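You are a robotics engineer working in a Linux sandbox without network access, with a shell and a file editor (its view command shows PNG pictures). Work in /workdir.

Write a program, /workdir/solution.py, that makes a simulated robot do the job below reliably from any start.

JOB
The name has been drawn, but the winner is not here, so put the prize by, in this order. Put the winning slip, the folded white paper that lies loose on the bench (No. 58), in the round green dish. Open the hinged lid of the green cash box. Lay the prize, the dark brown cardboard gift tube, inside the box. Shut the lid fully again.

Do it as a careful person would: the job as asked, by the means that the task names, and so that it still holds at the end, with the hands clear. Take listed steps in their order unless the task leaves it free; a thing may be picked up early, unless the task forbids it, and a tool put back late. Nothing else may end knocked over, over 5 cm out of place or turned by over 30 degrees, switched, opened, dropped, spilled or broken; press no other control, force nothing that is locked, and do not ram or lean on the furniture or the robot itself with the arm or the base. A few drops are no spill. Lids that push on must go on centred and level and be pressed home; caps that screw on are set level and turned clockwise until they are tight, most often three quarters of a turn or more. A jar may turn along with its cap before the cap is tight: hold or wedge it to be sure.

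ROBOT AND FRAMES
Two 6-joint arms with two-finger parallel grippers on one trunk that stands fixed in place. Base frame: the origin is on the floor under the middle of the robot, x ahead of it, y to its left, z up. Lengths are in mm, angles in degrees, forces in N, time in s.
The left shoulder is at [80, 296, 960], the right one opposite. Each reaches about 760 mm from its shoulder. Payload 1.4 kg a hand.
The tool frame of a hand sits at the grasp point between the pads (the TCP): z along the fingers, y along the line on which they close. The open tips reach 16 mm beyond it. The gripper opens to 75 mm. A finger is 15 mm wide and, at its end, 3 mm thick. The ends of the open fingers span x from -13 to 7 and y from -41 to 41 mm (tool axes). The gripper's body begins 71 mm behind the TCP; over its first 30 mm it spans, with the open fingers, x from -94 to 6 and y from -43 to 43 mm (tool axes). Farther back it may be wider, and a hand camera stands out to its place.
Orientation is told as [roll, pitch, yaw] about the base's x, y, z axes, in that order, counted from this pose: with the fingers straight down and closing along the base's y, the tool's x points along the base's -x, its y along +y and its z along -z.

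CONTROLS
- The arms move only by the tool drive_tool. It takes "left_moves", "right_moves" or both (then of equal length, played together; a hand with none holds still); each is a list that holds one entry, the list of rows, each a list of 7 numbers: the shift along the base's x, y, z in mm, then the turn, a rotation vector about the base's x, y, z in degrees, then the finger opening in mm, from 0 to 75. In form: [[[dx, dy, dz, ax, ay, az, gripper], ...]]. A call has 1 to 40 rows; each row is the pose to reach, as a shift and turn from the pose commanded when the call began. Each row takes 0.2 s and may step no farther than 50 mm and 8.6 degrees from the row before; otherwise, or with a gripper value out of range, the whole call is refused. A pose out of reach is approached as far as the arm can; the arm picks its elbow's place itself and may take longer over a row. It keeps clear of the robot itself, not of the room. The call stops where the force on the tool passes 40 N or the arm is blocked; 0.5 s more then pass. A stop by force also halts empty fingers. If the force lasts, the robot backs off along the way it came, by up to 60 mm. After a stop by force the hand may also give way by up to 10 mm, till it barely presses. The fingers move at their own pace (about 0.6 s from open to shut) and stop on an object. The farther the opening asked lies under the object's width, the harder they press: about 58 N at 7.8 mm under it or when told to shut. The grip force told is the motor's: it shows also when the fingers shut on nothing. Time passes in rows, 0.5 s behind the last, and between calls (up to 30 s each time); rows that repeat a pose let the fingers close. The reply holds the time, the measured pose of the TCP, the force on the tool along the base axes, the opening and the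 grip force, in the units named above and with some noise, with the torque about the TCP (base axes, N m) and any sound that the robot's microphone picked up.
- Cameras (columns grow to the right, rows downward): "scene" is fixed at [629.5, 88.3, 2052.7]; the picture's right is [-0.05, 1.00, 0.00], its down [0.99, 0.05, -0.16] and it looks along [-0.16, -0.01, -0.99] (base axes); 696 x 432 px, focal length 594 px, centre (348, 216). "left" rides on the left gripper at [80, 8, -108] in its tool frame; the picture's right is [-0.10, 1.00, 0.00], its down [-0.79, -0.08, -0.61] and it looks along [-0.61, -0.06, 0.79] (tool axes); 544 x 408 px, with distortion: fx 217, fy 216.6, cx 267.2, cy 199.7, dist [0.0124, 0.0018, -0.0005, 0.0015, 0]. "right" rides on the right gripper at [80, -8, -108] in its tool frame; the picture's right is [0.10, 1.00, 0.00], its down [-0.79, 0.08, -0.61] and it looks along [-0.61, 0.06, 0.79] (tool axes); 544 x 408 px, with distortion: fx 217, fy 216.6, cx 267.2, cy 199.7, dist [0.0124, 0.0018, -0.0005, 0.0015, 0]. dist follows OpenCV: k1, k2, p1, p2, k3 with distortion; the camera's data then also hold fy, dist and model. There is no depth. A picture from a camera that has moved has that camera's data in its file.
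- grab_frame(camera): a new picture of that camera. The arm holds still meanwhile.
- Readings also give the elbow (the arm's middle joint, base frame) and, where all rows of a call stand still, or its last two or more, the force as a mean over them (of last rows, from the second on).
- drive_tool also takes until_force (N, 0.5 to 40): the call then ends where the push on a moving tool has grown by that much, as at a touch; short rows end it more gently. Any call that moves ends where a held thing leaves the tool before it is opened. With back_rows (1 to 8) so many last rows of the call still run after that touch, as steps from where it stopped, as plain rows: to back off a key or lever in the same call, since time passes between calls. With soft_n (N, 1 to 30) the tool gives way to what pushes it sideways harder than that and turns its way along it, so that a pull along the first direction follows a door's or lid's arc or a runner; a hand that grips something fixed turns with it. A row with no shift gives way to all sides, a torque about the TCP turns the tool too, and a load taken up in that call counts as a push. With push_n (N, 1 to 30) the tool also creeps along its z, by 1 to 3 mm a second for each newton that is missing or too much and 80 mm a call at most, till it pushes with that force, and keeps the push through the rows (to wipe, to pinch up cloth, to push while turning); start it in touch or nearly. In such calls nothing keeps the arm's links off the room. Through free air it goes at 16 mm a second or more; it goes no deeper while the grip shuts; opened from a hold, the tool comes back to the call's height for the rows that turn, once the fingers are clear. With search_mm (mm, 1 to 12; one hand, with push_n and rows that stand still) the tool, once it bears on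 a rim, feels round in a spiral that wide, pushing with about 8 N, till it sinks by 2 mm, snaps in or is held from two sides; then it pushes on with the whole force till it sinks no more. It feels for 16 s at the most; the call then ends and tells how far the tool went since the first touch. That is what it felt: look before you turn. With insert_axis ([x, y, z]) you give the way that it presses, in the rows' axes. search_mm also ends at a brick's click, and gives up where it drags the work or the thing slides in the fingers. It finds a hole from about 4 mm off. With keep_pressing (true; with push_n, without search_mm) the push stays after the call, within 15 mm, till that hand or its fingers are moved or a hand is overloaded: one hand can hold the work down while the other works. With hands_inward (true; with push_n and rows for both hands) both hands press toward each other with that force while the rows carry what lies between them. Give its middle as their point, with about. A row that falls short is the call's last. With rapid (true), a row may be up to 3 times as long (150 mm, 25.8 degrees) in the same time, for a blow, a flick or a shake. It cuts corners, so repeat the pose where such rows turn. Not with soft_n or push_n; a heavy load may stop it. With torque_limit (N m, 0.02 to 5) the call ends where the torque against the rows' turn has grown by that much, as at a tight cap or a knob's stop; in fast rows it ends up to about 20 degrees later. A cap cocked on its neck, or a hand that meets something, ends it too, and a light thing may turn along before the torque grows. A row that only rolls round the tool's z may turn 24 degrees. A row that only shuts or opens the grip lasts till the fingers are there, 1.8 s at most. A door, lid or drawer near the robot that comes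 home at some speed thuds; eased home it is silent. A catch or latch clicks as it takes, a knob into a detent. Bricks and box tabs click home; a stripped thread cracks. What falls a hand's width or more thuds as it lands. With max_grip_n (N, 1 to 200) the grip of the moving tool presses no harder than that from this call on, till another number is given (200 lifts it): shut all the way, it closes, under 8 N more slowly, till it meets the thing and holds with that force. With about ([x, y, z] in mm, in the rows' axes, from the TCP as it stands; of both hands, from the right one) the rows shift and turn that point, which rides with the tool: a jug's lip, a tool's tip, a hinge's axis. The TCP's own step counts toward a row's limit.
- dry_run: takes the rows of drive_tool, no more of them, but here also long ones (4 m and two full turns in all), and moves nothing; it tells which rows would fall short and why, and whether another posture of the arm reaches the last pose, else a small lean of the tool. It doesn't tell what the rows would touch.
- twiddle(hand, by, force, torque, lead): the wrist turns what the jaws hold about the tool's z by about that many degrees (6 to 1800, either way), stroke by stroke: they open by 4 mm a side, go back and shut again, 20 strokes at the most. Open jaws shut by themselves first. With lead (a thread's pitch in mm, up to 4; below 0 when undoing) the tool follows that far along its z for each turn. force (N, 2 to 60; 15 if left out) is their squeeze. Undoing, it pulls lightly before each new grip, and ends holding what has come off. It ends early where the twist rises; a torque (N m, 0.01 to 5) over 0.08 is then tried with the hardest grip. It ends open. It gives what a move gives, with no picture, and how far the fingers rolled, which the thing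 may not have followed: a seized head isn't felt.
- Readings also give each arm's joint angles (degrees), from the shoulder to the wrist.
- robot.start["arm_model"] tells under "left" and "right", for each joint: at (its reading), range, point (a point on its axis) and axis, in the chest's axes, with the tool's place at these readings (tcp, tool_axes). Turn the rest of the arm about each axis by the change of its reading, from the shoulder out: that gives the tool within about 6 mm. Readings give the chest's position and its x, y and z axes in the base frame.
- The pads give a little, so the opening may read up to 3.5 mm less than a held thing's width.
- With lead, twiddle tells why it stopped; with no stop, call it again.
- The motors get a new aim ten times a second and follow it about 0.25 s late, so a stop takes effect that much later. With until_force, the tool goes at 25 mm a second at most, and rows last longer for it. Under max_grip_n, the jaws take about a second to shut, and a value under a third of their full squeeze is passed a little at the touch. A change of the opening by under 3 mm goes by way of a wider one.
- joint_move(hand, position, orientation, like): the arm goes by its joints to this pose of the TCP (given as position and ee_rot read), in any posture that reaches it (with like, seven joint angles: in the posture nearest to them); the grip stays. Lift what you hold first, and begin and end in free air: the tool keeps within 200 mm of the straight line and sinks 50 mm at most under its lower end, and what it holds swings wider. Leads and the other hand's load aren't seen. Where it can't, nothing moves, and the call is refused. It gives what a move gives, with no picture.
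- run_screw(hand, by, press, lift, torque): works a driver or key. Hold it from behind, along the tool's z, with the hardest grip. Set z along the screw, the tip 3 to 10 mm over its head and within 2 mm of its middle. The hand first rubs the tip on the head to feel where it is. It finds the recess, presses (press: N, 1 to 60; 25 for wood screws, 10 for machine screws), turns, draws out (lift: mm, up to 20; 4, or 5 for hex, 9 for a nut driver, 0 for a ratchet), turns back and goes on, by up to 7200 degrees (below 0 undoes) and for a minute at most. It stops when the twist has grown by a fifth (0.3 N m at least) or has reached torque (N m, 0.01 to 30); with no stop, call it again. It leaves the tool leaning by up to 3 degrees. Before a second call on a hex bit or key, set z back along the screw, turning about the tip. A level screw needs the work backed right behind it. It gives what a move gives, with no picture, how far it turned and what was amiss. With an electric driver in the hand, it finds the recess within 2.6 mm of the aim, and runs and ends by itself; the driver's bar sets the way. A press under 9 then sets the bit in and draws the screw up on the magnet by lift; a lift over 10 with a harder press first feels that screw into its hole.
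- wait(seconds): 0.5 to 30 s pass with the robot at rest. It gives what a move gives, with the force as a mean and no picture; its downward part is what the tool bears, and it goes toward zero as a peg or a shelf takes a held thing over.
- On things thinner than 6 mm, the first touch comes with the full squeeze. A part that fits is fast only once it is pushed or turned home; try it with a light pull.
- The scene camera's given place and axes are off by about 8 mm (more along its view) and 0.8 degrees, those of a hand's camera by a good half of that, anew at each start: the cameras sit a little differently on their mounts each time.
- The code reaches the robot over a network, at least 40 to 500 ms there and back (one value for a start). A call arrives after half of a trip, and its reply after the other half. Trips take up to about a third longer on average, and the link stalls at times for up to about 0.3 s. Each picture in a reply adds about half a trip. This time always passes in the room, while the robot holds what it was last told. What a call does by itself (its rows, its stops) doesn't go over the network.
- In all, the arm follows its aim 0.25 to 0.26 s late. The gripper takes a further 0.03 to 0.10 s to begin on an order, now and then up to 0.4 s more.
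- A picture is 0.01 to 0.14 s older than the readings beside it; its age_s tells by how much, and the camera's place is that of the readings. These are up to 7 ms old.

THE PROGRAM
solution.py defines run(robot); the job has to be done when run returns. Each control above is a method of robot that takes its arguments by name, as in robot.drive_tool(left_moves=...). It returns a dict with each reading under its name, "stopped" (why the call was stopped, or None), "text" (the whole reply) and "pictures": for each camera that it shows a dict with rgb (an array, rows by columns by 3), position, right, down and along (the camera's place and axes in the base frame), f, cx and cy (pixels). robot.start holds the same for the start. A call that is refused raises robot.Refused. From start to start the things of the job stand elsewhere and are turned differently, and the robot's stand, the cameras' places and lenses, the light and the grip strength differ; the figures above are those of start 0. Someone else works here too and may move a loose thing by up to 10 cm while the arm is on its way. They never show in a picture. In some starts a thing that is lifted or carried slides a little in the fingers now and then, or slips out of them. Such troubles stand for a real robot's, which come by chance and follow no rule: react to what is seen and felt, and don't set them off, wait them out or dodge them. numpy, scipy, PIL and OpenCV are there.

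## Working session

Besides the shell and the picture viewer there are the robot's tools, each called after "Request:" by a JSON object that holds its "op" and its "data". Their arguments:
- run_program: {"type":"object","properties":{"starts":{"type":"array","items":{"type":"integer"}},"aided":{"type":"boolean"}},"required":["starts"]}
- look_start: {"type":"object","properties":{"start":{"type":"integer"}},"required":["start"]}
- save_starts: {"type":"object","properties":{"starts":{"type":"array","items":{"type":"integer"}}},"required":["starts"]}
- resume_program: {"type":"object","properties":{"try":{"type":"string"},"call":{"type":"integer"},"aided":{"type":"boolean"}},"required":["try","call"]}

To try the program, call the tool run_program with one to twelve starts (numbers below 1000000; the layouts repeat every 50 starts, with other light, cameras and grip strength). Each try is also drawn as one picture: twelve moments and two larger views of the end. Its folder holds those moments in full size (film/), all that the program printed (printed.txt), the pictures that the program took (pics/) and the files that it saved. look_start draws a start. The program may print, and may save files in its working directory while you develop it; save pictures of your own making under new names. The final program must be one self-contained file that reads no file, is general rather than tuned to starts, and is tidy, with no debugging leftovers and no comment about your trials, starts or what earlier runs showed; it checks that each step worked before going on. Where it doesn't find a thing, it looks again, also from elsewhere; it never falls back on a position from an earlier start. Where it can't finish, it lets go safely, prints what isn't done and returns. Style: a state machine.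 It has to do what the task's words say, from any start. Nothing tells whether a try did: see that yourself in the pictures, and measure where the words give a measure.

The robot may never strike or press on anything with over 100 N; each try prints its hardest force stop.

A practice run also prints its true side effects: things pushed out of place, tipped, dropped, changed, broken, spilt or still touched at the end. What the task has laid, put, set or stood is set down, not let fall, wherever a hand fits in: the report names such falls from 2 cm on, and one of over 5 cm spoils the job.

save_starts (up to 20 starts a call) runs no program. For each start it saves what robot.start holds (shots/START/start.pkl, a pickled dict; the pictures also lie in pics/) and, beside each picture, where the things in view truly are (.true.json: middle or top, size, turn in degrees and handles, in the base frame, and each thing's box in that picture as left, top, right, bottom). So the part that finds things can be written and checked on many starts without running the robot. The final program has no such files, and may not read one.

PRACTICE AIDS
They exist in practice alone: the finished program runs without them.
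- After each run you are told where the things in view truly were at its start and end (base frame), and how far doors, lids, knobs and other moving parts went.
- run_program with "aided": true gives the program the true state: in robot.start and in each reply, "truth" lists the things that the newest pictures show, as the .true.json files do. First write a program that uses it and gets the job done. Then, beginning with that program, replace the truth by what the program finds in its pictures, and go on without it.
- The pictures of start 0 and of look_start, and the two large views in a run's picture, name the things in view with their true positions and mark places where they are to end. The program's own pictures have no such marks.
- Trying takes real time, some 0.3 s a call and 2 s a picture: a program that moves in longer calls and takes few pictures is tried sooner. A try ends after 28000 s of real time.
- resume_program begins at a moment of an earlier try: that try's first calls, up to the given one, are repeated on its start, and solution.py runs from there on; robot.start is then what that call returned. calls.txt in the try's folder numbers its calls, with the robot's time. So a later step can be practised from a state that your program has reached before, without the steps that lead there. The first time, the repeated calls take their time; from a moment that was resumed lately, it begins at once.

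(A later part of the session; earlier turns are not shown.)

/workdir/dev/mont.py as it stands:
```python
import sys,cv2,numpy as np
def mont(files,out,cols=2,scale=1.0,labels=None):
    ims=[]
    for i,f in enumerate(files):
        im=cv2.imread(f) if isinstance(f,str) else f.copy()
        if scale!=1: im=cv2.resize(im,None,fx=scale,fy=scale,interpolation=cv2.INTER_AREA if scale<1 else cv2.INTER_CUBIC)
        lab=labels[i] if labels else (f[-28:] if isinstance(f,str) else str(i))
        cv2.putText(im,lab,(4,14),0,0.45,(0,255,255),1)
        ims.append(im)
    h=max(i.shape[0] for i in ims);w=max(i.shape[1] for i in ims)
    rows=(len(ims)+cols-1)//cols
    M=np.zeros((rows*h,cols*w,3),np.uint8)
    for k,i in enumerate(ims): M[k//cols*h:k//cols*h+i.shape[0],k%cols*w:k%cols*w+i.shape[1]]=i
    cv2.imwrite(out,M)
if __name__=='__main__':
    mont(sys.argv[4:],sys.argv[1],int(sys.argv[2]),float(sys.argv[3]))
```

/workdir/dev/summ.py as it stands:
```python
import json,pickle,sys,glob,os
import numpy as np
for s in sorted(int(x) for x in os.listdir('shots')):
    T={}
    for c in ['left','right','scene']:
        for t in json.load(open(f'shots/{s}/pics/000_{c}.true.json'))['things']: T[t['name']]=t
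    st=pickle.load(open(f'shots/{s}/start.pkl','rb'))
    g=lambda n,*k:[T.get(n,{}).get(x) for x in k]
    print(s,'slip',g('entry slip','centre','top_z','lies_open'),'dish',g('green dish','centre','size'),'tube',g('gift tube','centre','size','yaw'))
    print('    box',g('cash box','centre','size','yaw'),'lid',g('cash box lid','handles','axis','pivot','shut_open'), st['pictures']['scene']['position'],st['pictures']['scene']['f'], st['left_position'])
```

View /workdir/dev/m1.png

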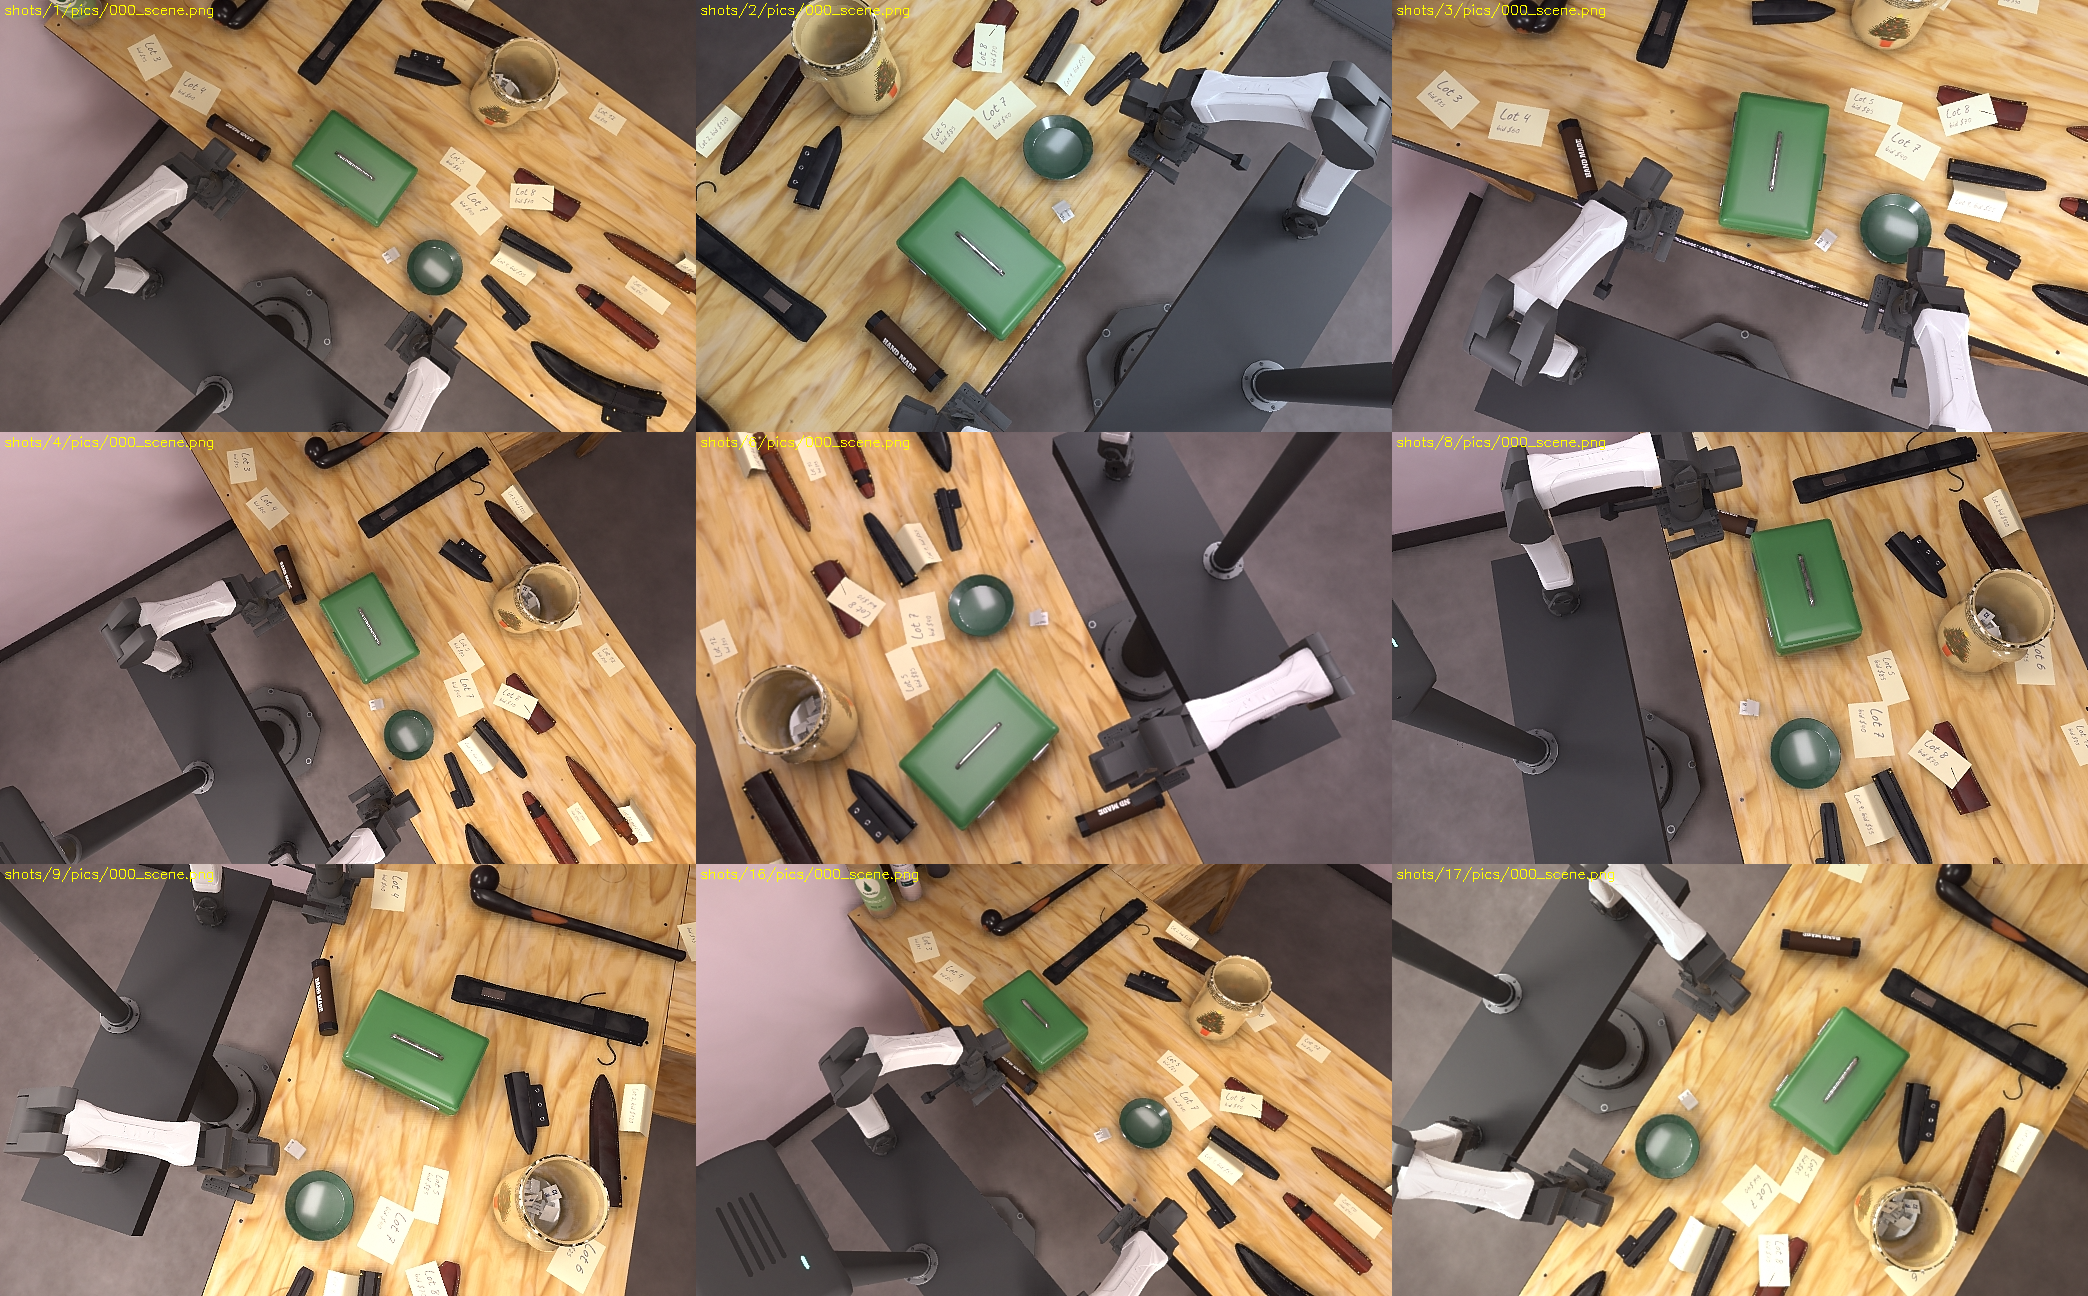

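View /workdir/dev/m2.png

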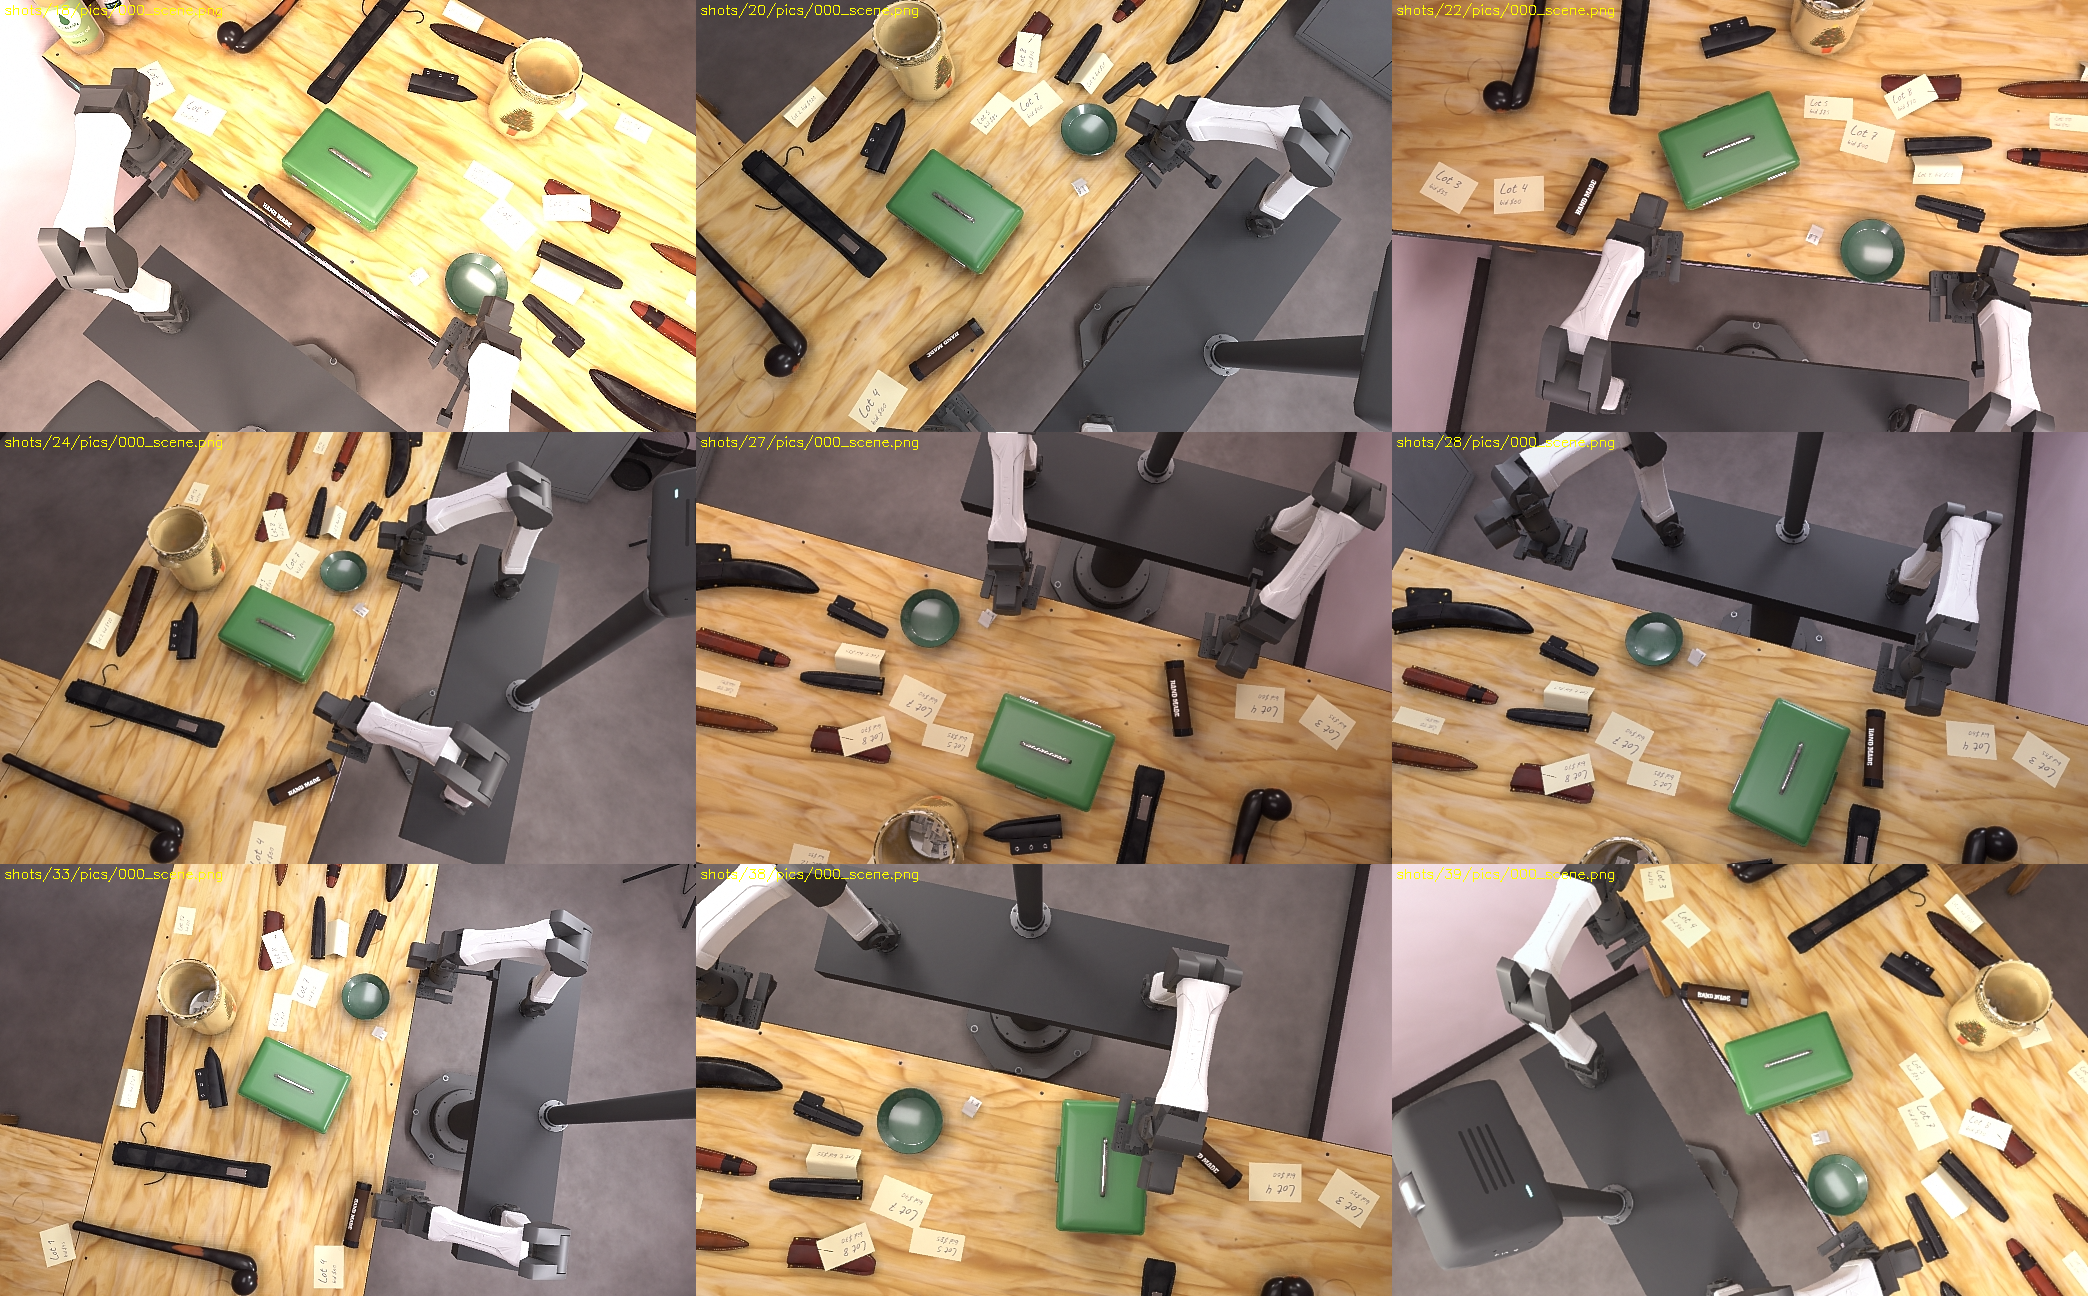

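```bash
cd /workdir; python3 dev/summ.py | sed 's/\.0\b//g' | tail -20 | sed 's/, \[132, 129, 24\]//; s/, \[163, 40, 40\]//; s/, \[250, 168, 53\]//; s/, \[0, 105\]//'; python3 - <<'E'
import json,glob,collections,pickle
N=collections.defaultdict(list)
for s in range(50):
    T=json.load(open(f'shots/{s}/pics/000_scene.true.json'))['things']
    sl=[t for t in T if t['name']=='entry slip']
    if not sl: print('no slip',s); continue
    c=sl[0]['centre']
    for t in T:
        N[t['name']].append((t['centre'][0]-c[0],t['centre'][1]-c[1],t['centre'][2],tuple(t.get('size',[])),t.get('yaw')))
for n,v in N.items(): print(n,len(v),list(set(v))[:2])
print(set((tuple(round(x,-1) for x in pickle.load(open(f'shots/{s}/start.pkl','rb'))['right_position'])) for s in range(50)))
for s in [1,2,6,18,20]:
    st=pickle.load(open(f'shots/{s}/start.pkl','rb'));print(s,st['left_ee_rot'],st['left_joint angles'],st['chest position'],{k:v for k,v in st['pictures']['left'].items() if k in('f','fy','cx','cy','dist')},st['pictures']['left']['rgb'].shape)
E
```

```text
40 slip [[432, -30, 918], 939, 0.61] dish [[486, -129, 922]] tube [[481, 399, 930], 169]
    box [[582, 176, 936], -17] lid [[[556, 93, 970]], [-0.95, 0.3, 0], [608, 258, 964]] [ 442.2  145.7 2032.3] 593.5 [300.1, 243.8, 884.9]
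41 slip [[432, -130, 918], 939, 0.61] dish [[412, -226, 922]] tube [[489, 257, 930], -50]
    box [[540, 35, 936], -94] lid [[[453, 40, 970]], [0.06, 1, 0], [626, 30, 964]] [ 477.1 -507.7 2270.6] 593.5 [302.2, 297.9, 888.1]
42 slip [[432, -30, 918], 939, 0.61] dish [[425, -144, 922]] tube [[378, 440, 930], -90]
    box [[620, 246, 936], -166] lid [[[599, 330, 970]], [0.97, 0.24, 0], [641, 163, 964]] [ 354.8    6.6 2111. ] 391.2 [299.9, 245.4, 884.7]
43 slip [[382, -30, 918], 939, 0.61] dish [[471, -137, 922]] tube [[411, 436, 930], 6]
    box [[585, 198, 936], 3] lid [[[590, 111, 970]], [-1, -0.06, 0], [580, 284, 964]] [ 372.9  197.9 2100.8] 463.6 [307.7, 300.9, 1032.8]
44 slip [[432, -30, 918], 939, 0.61] dish [[452, -123, 922]] tube [[433, 414, 930], 9]
    box [[487, 178, 936], 52] lid [[[556, 125, 970]], [-0.61, -0.79, 0], [419, 230, 964]] [ 198.8  283.1 1971.9] 551.1 [302.7, 298, 888.5]
45 slip [[432, -80, 918], 939, 0.61] dish [[526, -133, 922]] tube [[491, 321, 930], 91]
    box [[620, 131, 936], 3] lid [[[624, 44, 970]], [-1, -0.05, 0], [616, 217, 964]] [ 163.5  -23.2 1961.3] 501 [300.8, 243.8, 885.6]
46 slip [[482, -30, 918], 939, 0.61] dish [[496, -143, 922]] tube [[542, 361, 930], 177]
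    box [[602, 158, 936], 78] lid [[[687, 140, 970]], [-0.21, -0.98, 0], [518, 176, 964]] [ 224.9   -3.3 1996.6] 556.6 [307.2, 298.5, 885.6]
47 slip [[432, -30, 918], 939, 0.61] dish [[510, -120, 922]] tube [[508, 412, 930], -79]
    box [[462, 144, 936], 4] lid [[[468, 57, 970]], [-1, -0.07, 0], [456, 230, 964]] [ 551.9  222.6 2015.1] 533.2 [293.1, 375.2, 884.7]
48 slip [[432, -80, 918], 939, 0.61] dish [[440, -187, 922]] tube [[408, 346, 930], 4]
    box [[546, 146, 936], -12] lid [[[527, 61, 970]], [-0.98, 0.21, 0], [564, 230, 964]] [ 719.3  216.9 1970.5] 571.4 [300, 241.6, 887]
49 slip [[432, -30, 918], 939, 0.61] dish [[477, -125, 922]] tube [[447, 443, 930], 9]
    box [[588, 180, 936], -104] lid [[[504, 201, 970]], [0.24, 0.97, 0], [671, 159, 964]] [ 705.2  392.2 1965.9] 529.2 [299.8, 244.4, 885]Traceback (most recent call last):
  File "<stdin>", line 9, in <module>
KeyError: 'centre'
```

```bash
cd /workdir; python3 dev/mont.py dev/m1.png 3 1 shots/{6,14,38}/pics/000_left.png shots/{27,9,21}/pics/000_right.png
```

```text
(no output)
```

View /workdir/dev/m1.png

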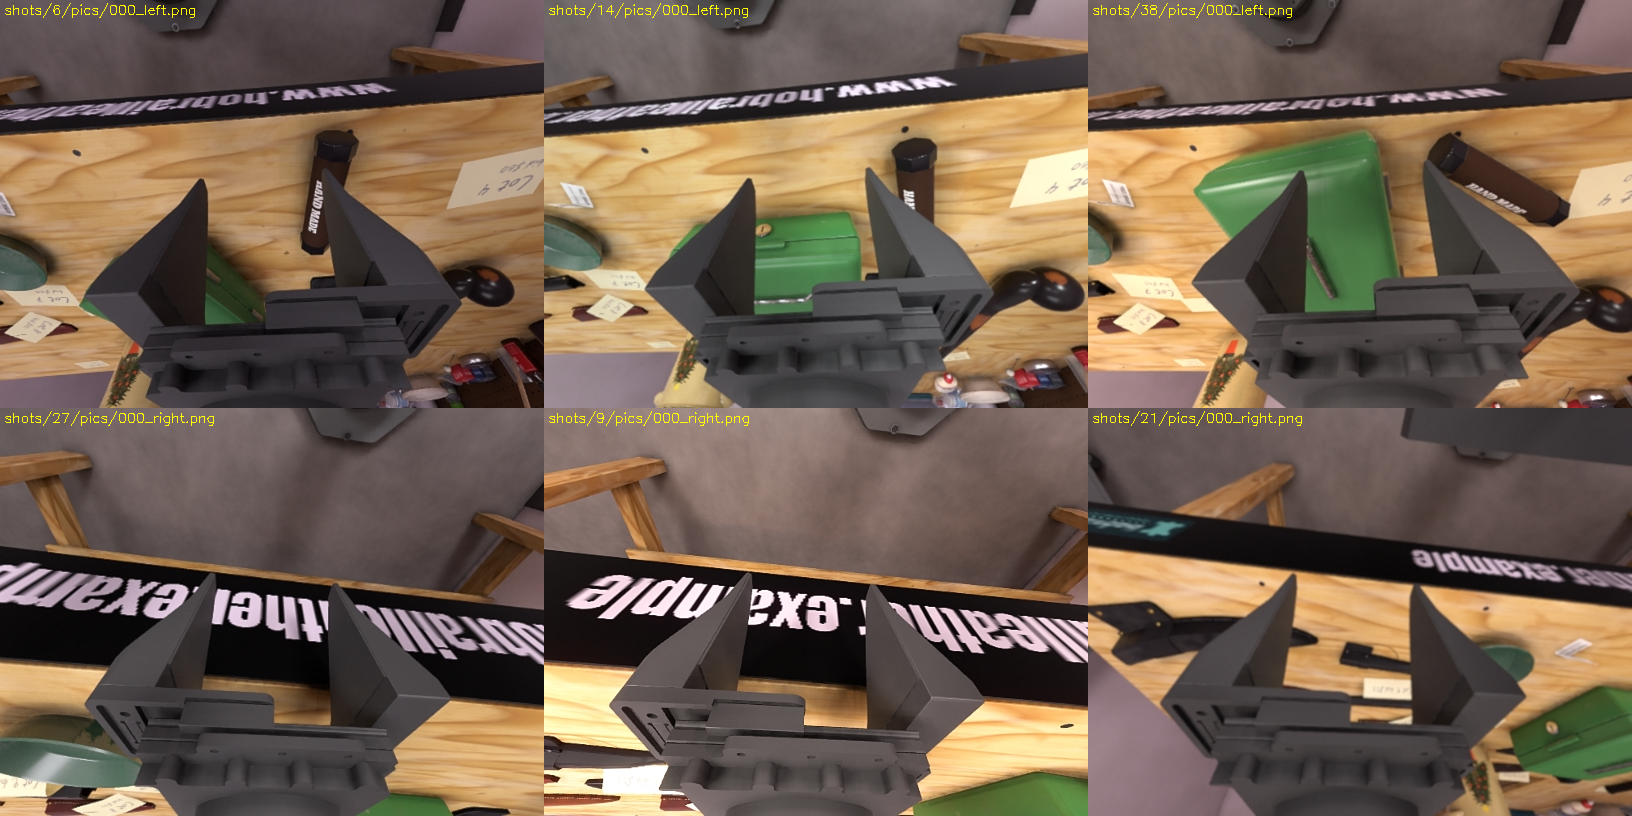

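```bash
cd /workdir; cat > dev/kin.py <<'E'
import numpy as np, cv2, pickle, time
from scipy.spatial.transform import Rotation as Rot

DOWN = np.diag([-1.0, 1.0, -1.0])
UP = np.array([0.0, 0.0, 1.0])
def unit(v):
    v = np.asarray(v, float)
    return v / np.linalg.norm(v, axis=-1, keepdims=True)
def rot(axis, deg):
    return Rot.from_rotvec(unit(axis) * np.radians(deg)).as_matrix()
def from_rpy(rpy):
    return Rot.from_euler('xyz', rpy, degrees=True).as_matrix() @ DOWN
def to_rpy(R):
    return Rot.from_matrix(R @ DOWN).as_euler('xyz', degrees=True)
WRIST = np.array([-44.0, 0.0, -166.5])
def ik(side, p, R):
    s = 1.0 if side == 'left' else -1.0
    p = np.asarray(p, float)
    w = p + R @ WRIST
    d = w - np.array([60.0, 300.0 * s, 960.0])
    az = np.arctan2(d[..., 1], d[..., 0])
    e = np.stack([np.cos(az), np.sin(az), 0 * az], -1)
    n = np.stack([-np.sin(az), np.cos(az), 0 * az], -1)
    z = R[..., 2]
    ze, zn, zz = (z * e).sum(-1), (z * n).sum(-1), z[..., 2] + 0 * az
    pitch = np.arctan2(zz, ze)
    r = np.hypot(d[..., 0], d[..., 1]) - 20.0 - 74.0 * np.cos(pitch)
    h = d[..., 2] - 74.0 * np.sin(pitch)
    span = np.hypot(r, h)
    A, B = 264.0, 252.3
    bend = np.arccos(np.clip((span ** 2 - A * A - B * B) / (2 * A * B), -1, 1))
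    upper = np.arctan2(h, r) + np.arctan2(B * np.sin(bend), A + B * np.cos(bend))
    a5 = -np.sin(pitch)[..., None] * e + np.cos(pitch)[..., None] * UP
    roll = np.arctan2((R[..., 1] * a5).sum(-1), -(R[..., 0] * a5).sum(-1))
    q = np.degrees(np.stack([-s * az, np.pi / 2 - upper, bend, upper - bend - pitch, s * np.arcsin(np.clip(zn, -1, 1)), -s * roll], -1))
    q = q + np.array([0, 0, 13.76, -13.76, 90, 0])
    return q, span
def aim(heading, tilt, roll=0.0):
    """fingers lean by tilt toward heading"""
    return rot(UP, heading) @ rot([0, 1, 0], -tilt) @ DOWN @ rot(UP, roll)
E
cat > dev/drv.py <<'E'
class Bot:
    def __init__(s, robot):
        s.r = robot; s.last = robot.start; s.log = []; s.n = 0
    def take(s, rep, tag=''):
        s.last = rep; s.n += 1
        s.log.append((tag, rep))
        return rep
    def save(s):
        pickle.dump(s.log, open('log.pkl', 'wb'))
    def pose(s, h):
        return np.array(s.last[h + '_position']), from_rpy(s.last[h + '_ee_rot'])
    def rows(s, h, way, step=35, turn=7, hold=0):
        p0, R0 = s.pose(h); rows = []; pa, Ra = p0, R0
        for p, R, g in way:
            p = np.asarray(p, float)
            rv = Rot.from_matrix(R @ Ra.T).as_rotvec()
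            n = max(1, int(np.ceil(max(np.linalg.norm(p - pa) / step, np.degrees(np.linalg.norm(rv)) / turn))))
            for i in range(1, n + 1):
                pi = pa + (p - pa) * i / n; Ri = Rot.from_rotvec(rv * i / n).as_matrix() @ Ra
                rows.append((pi, Ri, g))
            pa, Ra = p, R
        return rows + [rows[-1]] * hold
    def go(s, h, way, step=35, turn=7, hold=0, **kw):
        rows = s.rows(h, way, step, turn, hold)
        p0, R0 = s.pose(h)
        for k in range(0, len(rows), 40):
            part = rows[k:k + 40]
            m = [[*map(float, p - p0), *map(float, Rot.from_matrix(R @ R0.T).as_rotvec(degrees=True)), float(g)] for p, R, g in part]
            rep = s.take(s.r.drive_tool(**{h + '_moves': [m]}, **kw), 'go')
            p0, R0 = part[-1][:2]
            if rep['stopped']: break
        p, R = s.pose(h)
        print(s.n, h, 't', rep['t'], 'aim', np.round(rows[-1][0]), 'err', np.round(p - rows[-1][0], 1), np.round(Rot.from_matrix(R @ rows[-1][1].T).as_rotvec(degrees=True), 1),
              'F', rep[h + '_force'], 'open', rep[h + '_opening'], rep[h + '_grasp_force'], 'q', rep[h + '_joint angles'], 'stop', rep['stopped'], list(rep.get('pictures', {})))
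        return rep
    def grab(s, cam):
        rep = s.r.grab_frame(camera=cam); s.n += 1
        s.log.append((cam, rep))
        if 'left_position' in rep: s.last = rep
        lid = [t for t in rep.get('truth', []) if t['name'] == 'cash box lid'] if isinstance(rep.get('truth'), list) else []
        print(s.n, 'grab', cam, [(t.get('now'), t.get('pivot'), t.get('axis')) for t in lid])
        return rep
E
cat > dev/e1.py <<'E'
def run(robot):
    b = Bot(robot)
    try:
        print(robot.start.get('truth'))
        p, R = b.pose('left')
        r = b.go('left', [([330, 224, 1040], aim(0, 10), 75)], hold=2); print(r['text'])
        r = b.grab('left'); print(r.keys(), r['text'])
        b.go('left', [([380, 224, 1010], aim(0, 25), 75)], hold=2); b.grab('left'); b.grab('scene')
        b.go('left', [([395, 224, 960], aim(0, 25), 75)], hold=2); b.grab('left')
        b.go('left', [([395, 224, 960], aim(0, 25), 0)], hold=3); b.grab('left')
        p, R = b.pose('right')
        b.go('right', [(p + [0, 0, 20], R, 75), ([330, -100, 1060], aim(70, 35), 75), ([340, 20, 1060], aim(85, 45), 75)], hold=2); b.grab('right'); b.grab('scene')
        b.go('left', [([395, 224, 960], aim(0, 25), 75)], hold=3); b.grab('right')
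        b.go('left', [([360, 224, 1040], aim(0, 10), 75)], hold=2); b.grab('right')
        b.go('left', [([360, 224, 1040], aim(0, 10, 90), 75)], hold=2); b.grab('right'); b.grab('scene')
        b.go('left', [([360, 224, 1040], aim(0, 10, 90), 0)], hold=3); b.grab('right'); b.grab('scene')
        b.go('left', [([360, 224, 1040], aim(0, 10, 0), 0), ([360, 224, 1040], aim(0, 10, -90), 0)], hold=2); b.grab('right')
        b.go('left', [([360, 224, 1060], aim(0, 10, 0), 75), ([560, 260, 1400], aim(0, 90, 0), 75)], hold=2); b.grab('scene')
        b.go('left', [([560, 260, 1400], aim(0, 90, 0), 0)], hold=3); b.grab('scene')
        b.go('left', [([520, 0, 1400], aim(-30, 90, 0), 0)], hold=3); b.grab('scene')
        b.go('left', [([520, 0, 1400], aim(-30, 90, 0), 75)], hold=3); b.grab('scene')
        b.go('left', [([520, 0, 1400], aim(-30, 90, -70), 75)], hold=3); b.grab('scene')
        b.go('right', [([480, 0, 1040], aim(70, 35), 75), ([520, 40, 1010], aim(85, 35), 75)], hold=2); b.grab('right')
        b.go('right', [([430, 50, 1000], aim(85, 35), 75)], hold=2); b.grab('right')
        b.go('right', [([330, -100, 1060], aim(70, 35), 75)], hold=2)
        b.go('left', [([450, 224, 1200], aim(0, 50, 0), 75), ([500, 226, 1040], aim(0, 20, 0), 75)], hold=2); b.grab('left')
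    finally:
        b.save()
E
cat dev/kin.py dev/drv.py dev/e1.py > solution.py; python3 - <<'E'
import sys; sys.path.insert(0,'dev')
from kin import *
for s in [0,1,2,6,18,20,21]:
    st=pickle.load(open(f'shots/{s}/start.pkl','rb'))
    for h in ['left','right']:
        print(s,h,st[h+'_position'],st[h+'_ee_rot'],st[h+'_joint angles'],np.round(ik(h,st[h+'_position'],from_rpy(st[h+'_ee_rot']))[0],1),[st['pictures'][h].get(k) for k in('f','cx','cy','dist')],st['pictures'][h]['rgb'].shape)
for h,p,R in [('left',[330, 224, 1040], aim(0, 10)),('right',[340, 20, 1060], aim(85, 45)),('left',[360, 224, 1040], aim(0, 10, 90)),('left',[360, 224, 1040], aim(0, 10, -90)),('left',[560, 260, 1400], aim(0, 90, 0)),('left',[520, 0, 1400], aim(-30, 90, -70)),('right',[520, 40, 1010], aim(85, 35)),('left',[500, 226, 1040], aim(0, 20, 0))]:
    q,sp=ik(h,p,R);print(h,p,np.round(q),round(sp))
E
```

```text
0 left [299.4, 246.1, 884.0] [0.3, -0.2, 0.0] [10.9, 7.7, 0.0, 118.8, 53.4, 90.3, 10.9] [ 11.    7.6 118.8  53.5  90.3  11. ] [217.0, 267.2, 199.7, array([ 0.0124,  0.0018, -0.0005,  0.0015,  0.    ])] (408, 544, 3)
0 right [297.7, -246.9, 884.2] [-0.5, 0.3, 0.0] [10.9, 7.7, 0.0, 118.7, 53.9, 90.5, 10.9] [ 10.9   7.7 118.7  54.   90.4  10.9] [217.0, 267.2, 199.7, array([ 0.0124,  0.0018, -0.0005,  0.0015,  0.    ])] (408, 544, 3)
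1 left [305.8, 300.4, 885.7] [0.4, -0.1, -0.6] [0.3, 7.8, 0.0, 118.2, 53.9, 90.4, -0.3] [  0.2   7.8 118.2  53.9  90.4  -0.4] [217.0, 267.2, 199.7, array([ 0.0124,  0.0018, -0.0005,  0.0015,  0.    ])] (408, 544, 3)
1 right [307.8, -302.4, 884.9] [-0.3, -0.6, 0.0] [-0.3, 7.9, 0.0, 118.2, 53.3, 90.3, -0.3] [ -0.3   7.8 118.3  53.3  90.3  -0.3] [217.0, 267.2, 199.7, array([ 0.0124,  0.0018, -0.0005,  0.0015,  0.    ])] (408, 544, 3)
2 left [290.3, 378.1, 886.1] [0.4, 0.4, -0.4] [-15.5, 7.2, 0.0, 118.9, 54.2, 90.5, -15.9] [-15.5   7.1 118.9  54.2  90.5 -15.9] [217.0, 267.2, 199.7, array([ 0.0124,  0.0018, -0.0005,  0.0015,  0.    ])] (408, 544, 3)
2 right [303.2, -246.4, 886.2] [-0.3, -1.2, -0.1] [10.9, 7.4, 0.0, 118.4, 53.1, 90.6, 11.0] [ 10.9   7.3 118.4  53.2  90.5  11. ] [217.0, 267.2, 199.7, array([ 0.0124,  0.0018, -0.0005,  0.0015,  0.    ])] (408, 544, 3)
6 left [305.9, 302.4, 1032.9] [0.4, -0.1, 0.0] [-0.3, 4.9, 0.0, 87.4, 87.6, 90.4, -0.3] [-0.2  4.8 87.4 87.7 90.4 -0.2] [217.0, 267.2, 199.7, array([ 0.0124,  0.0018, -0.0005,  0.0015,  0.    ])] (408, 544, 3)
6 right [236.7, -463.0, 1034.6] [-0.5, 0.1, -0.2] [-36.2, 1.3, 0.0, 90.8, 87.6, 90.4, -36.0] [-36.2   1.4  90.7  87.7  90.5 -36. ] [217.0, 267.2, 199.7, array([ 0.0124,  0.0018, -0.0005,  0.0015,  0.    ])] (408, 544, 3)
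18 left [238.3, 461.3, 1034.4] [0.0, -0.5, 0.4] [-36.2, 1.4, 0.0, 90.8, 87.5, 89.7, -35.9] [-36.2   1.3  90.7  87.6  89.7 -35.8] [217.0, 267.2, 199.7, array([ 0.0124,  0.0018, -0.0005,  0.0015,  0.    ])] (408, 544, 3)
18 right [300.1, -246.0, 883.9] [-0.3, -0.3, -0.1] [11.0, 7.7, 0.0, 118.7, 53.4, 90.4, 11.0] [ 10.9   7.7 118.7  53.4  90.4  11. ] [217.0, 267.2, 199.7, array([ 0.0124,  0.0018, -0.0005,  0.0015,  0.    ])] (408, 544, 3)
20 left [236.4, 463.3, 1034.5] [0.6, 0.1, 0.4] [-36.2, 1.3, 0.0, 90.8, 87.6, 90.5, -35.9] [-36.3   1.4  90.7  87.6  90.5 -35.9] [217.0, 267.2, 199.7, array([ 0.0124,  0.0018, -0.0005,  0.0015,  0.    ])] (408, 544, 3)
20 right [298.7, -244.0, 884.2] [0.5, 0.0, 0.3] [11.0, 7.7, 0.0, 118.7, 53.6, 89.5, 10.7] [ 11.    7.6 118.8  53.5  89.5  10.7] [217.0, 267.2, 199.7, array([ 0.0124,  0.0018, -0.0005,  0.0015,  0.    ])] (408, 544, 3)
21 left [305.7, 297.7, 1033.4] [-0.5, -0.1, -0.5] [0.3, 4.8, 0.0, 87.4, 87.7, 89.5, -0.2] [ 0.2  4.8 87.3 87.8 89.5 -0.3] [217.0, 267.2, 199.7, array([ 0.0124,  0.0018, -0.0005,  0.0015,  0.    ])] (408, 544, 3)
21 right [236.2, -459.1, 1034.4] [0.6, 0.1, -0.4] [-36.2, 1.4, 0.0, 90.8, 88.3, 89.5, -35.8] [-36.2   1.4  90.7  88.3  89.6 -35.8] [217.0, 267.2, 199.7, array([ 0.0124,  0.0018, -0.0005,  0.0015,  0.    ])] (408, 544, 3)
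left [330, 224, 1040] [15.  4. 86. 81. 93. 15.] 417
right [340, 20, 1060] [ 41.  11.  82.  52.  60. -35.] 428
left [360, 224, 1040] [ 24.   4.  88.  79.  94. -66.] 413
left [360, 224, 1040] [ 7. -1. 93. 78. 91. 97.] 398
left [560, 260, 1400] [ 7. 27. 14. 50. 97.  0.] 541
left [520, 0, 1400] [28. 32. 14. 44. 88. 70.] 539
right [520, 40, 1010] [ 32.  60.  14.  83.  63. -48.] 561
left [500, 226, 1040] [10. 37. 41. 82. 93.  9.] 502
```

```bash
cd /workdir; sed -i 's/1400\]/1340]/g; s/\[480, 0, 1040\], aim(70, 35)/[450, 0, 1050], aim(70, 45)/; s/\[520, 40, 1010\], aim(85, 35)/[500, 30, 1010], aim(75, 48)/; s/\[430, 50, 1000\], aim(85, 35)/[410, 50, 990], aim(85, 45)/' dev/e1.py; cat dev/kin.py dev/drv.py dev/e1.py > solution.py
```

```text
(no output)
```

Request:
{"op": "run_program", "data": {"starts": [14], "aided": true}}

```text
start 14: the program ran to its end; ended at 52 s after 41 calls; force stops 0; side effects: none; picture: runs/004_start14/film.png
truly, at the start (base frame, mm): entry slip middle [382.0, -30.0, 918.0], its own corners [[358.0, -35.0, 910.0], [370.0, -40.0, 939.0], [379.0, -15.0, 939.0], [367.0, -11.0, 910.0]], 61% lying open; green dish middle [460.0, -120.0, 922.0], turned -90.0 degrees; cash box lid middle [516.0, 228.0, 986.0], turned to -0.0 degrees (shut 0.0, open 105.0); gift tube middle [413.0, 422.0, 930.0], turned 14.0 degrees; cash box middle [518.0, 228.0, 936.0], turned -87.0 degrees; curved sheath middle [424.0, -580.0, 926.0], turned -79.0 degrees; narrow sheath middle [455.0, -304.0, 919.0], turned -99.0 degrees; yellow note middle [400.0, 600.0, 910.0], its own corners [[354.0, 645.0, 910.0], [372.0, 542.0, 910.0], [447.0, 555.0, 910.0], [428.0, 658.0, 910.0]], 100% lying open; yellow note middle [546.0, -274.0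, 919.0], its own corners [[511.0, -228.0, 910.0], [520.0, -327.0, 910.0], [581.0, -322.0, 910.0], [572.0, -222.0, 910.0]], 94% lying open; russet sheath middle [595.0, -534.0, 919.0], turned -90.0 degrees; short sheath middle [603.0, -299.0, 918.0], turned 99.0 degrees
truly, at the end (base frame, mm): entry slip middle [382.0, -30.0, 918.0], its own corners [[358.0, -35.0, 910.0], [370.0, -40.0, 939.0], [379.0, -15.0, 939.0], [367.0, -11.0, 910.0]], 61% lying open; green dish middle [460.0, -120.0, 922.0], turned -90.0 degrees; cash box lid middle [516.0, 228.0, 986.0], turned to -0.0 degrees (shut 0.0, open 105.0); gift tube middle [413.0, 422.0, 930.0], turned 14.0 degrees; cash box middle [518.0, 228.0, 936.0], turned -87.0 degrees; narrow sheath middle [455.0, -304.0, 919.0], turned -99.0 degrees; yellow note middle [596.0, -126.0, 910.0], its own corners [[568.0, -68.0, 910.0], [550.0, -171.0, 910.0], [624.0, -184.0, 910.0], [643.0, -81.0, 911.0]], 100% lying open; yellow note middle [546.0, -274.0, 919.0], its own corners [[511.0, -228.0, 910.0], [520.0, -327.0, 910.0], [581.0, -322.0, 910.0], [572.0, -222.0, 910.0]], 94% lying open; moulded sheath middle [811.0, 177.0, 920.0], turned 111.0 degrees; yellow note middle [660.0, -37.0, 910.0], its own corners [[633.0, 15.0, 910.0], [637.0, -90.0, 910.0], [688.0, -89.0, 911.0], [684.0, 16.0, 910.0]], 100% lying open; short sheath middle [603.0, -299.0, 918.0], turned 99.0 degrees; nylon sheath middle [803.0, 412.0, 921.0], turned 2.0 degrees; yellow note middle [400.0, 600.0, 910.0], its own corners [[354.0, 645.0, 910.0], [372.0, 542.0, 910.0], [447.0, 555.0, 910.0], [428.0, 658.0, 910.0]], 100% lying open; yellow note middle [701.0, -212.0, 920.0], its own corners [[649.0, -187.0, 910.0], [704.0, -270.0, 923.0],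 [753.0, -237.0, 928.0], [699.0, -154.0, 914.0]], 100% lying open; stoneware crock middle [845.0, -5.0, 1005.0], turned -98.0 degrees; entry slip middle [871.0, 23.0, 937.0], its own corners [[869.0, 6.0, 956.0], [894.0, 24.0, 948.0], [878.0, 45.0, 948.0], [854.0, 27.0, 955.0]], 54% lying open
truly, parts that move: cash box lid turns from 0 (shut) to 105 (open) degrees: -0 at the start, -0 to -0 on the way, -0 at the end
-0.6 -0.7 -0.2] [ 0.   0.1 -0.1] F [1.2, -0.8, 1.1] open 0.1 37.5 q [24.1, 3.9, 0.0, 87.7, 79.3, 94.0, -66.3] stop None []
21 grab right [(-0.0, [604.0, 232.0, 964.0], [-0.05, 1.0, 0.0])]
22 grab scene [(-0.0, [604.0, 232.0, 964.0], [-0.05, 1.0, 0.0])]
23 left t 23.2 aim [ 360.  224. 1040.] err [-0.4  1.  -1. ] [ 0.1  0.9 -0.2] F [2.8, -1.1, 1.7] open 0.1 37.3 q [6.5, -0.7, 0.0, 92.5, 79.1, 91.1, 96.1] stop None []
24 grab right [(-0.0, [604.0, 232.0, 964.0], [-0.05, 1.0, 0.0])]
25 left t 29.4 aim [ 560.  260. 1340.] err [-1.9 -0.2 -1.6] [-0.2  0.6 -0.2] F [-3.6, -0.8, -3.9] open 75.1 0.0 q [6.8, 11.0, 0.0, 51.7, 27.9, 96.5, 0.3] stop None []
26 grab scene [(-0.0, [604.0, 232.0, 964.0], [-0.05, 1.0, 0.0])]
27 left t 30.9 aim [ 560.  260. 1340.] err [-1.   0.8  2.5] [ 0.1 -0.4 -0.2] F [-3.1, -0.4, -2.8] open 0.0 39.7 q [6.7, 11.1, 0.0, 51.6, 26.9, 96.6, -0.1] stop None []
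28 grab scene [(-0.0, [604.0, 232.0, 964.0], [-0.05, 1.0, 0.0])]
29 left t 33.9 aim [ 520.    0. 1340.] err [2.1 1.1 3.4] [-0.2 -0.4  0.1] F [0.3, 0.6, 1.5] open 0.0 40.1 q [34.2, 30.1, 0.0, 22.3, 37.1, 94.4, -0.1] stop None []
30 grab scene [(-0.0, [604.0, 232.0, 964.0], [-0.05, 1.0, 0.0])]
31 left t 35.5 aim [ 520.    0. 1340.] err [ 3.5 -3.2 -6.7] [ 0.6  0.7 -0. ] F [3.1, -1.4, 2.1] open 75.0 0.1 q [34.6, 29.3, 0.0, 25.4, 36.1, 94.6, -0.1] stop None []
32 grab scene [(-0.0, [604.0, 232.0, 964.0], [-0.05, 1.0, 0.0])]
33 left t 39.0 aim [ 520.    0. 1340.] err [-0.2 -0.5 -1.4] [0.5 0.4 0.4] F [5.2, -2.6, 4.9] open 75.0 0.1 q [28.5, 18.0, 0.0, 50.6, 21.9, 88.9, 69.8] stop None []
34 grab scene [(-0.0, [604.0, 232.0, 964.0], [-0.05, 1.0, 0.0])]
35 right t 43.8 aim [ 500.   30. 1010.] err [-4.1 -2.2  3.4] [-0.2  0.3 -0.3] F [-6.3, -2.6, -1.8] open 74.7 0.0 q [30.0, 37.9, 0.0, 54.8, 49.3, 58.6, -33.5] stop None []
36 grab right [(-0.0, [604.0, 232.0, 964.0], [-0.05, 1.0, 0.0])]
37 right t 45.6 aim [410.  50. 990.] err [ 4.3  2.1 -7.5] [ 0.   0.5 -0.1] F [4.0, 1.6, 1.0] open 74.7 0.1 q [37.4, 28.1, 0.0, 75.7, 42.4, 58.2, -37.5] stop None []
38 grab right [(-0.0, [604.0, 232.0, 964.0], [-0.05, 1.0, 0.0])]
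39 right t 48.0 aim [ 330. -100. 1060.] err [1.6 3.3 4.9] [ 0.4 -1.4  1. ] F [1.6, 2.4, 2.0] open 74.7 0.1 q [30.4, -2.6, 0.0, 91.2, 62.0, 68.4, -35.3] stop None []
40 left t 52.2 aim [ 500.  226. 1040.] err [-3.9  0.1  6.8] [-0.7 -0.8  0.3] F [-3.4, -0.2, -1.8] open 75.0 0.1 q [9.8, 35.3, 0.0, 42.1, 82.0, 93.0, 9.7] stop None []
41 grab left [(-0.0, [604.0, 232.0, 964.0], [-0.05, 1.0, 0.0])]
```

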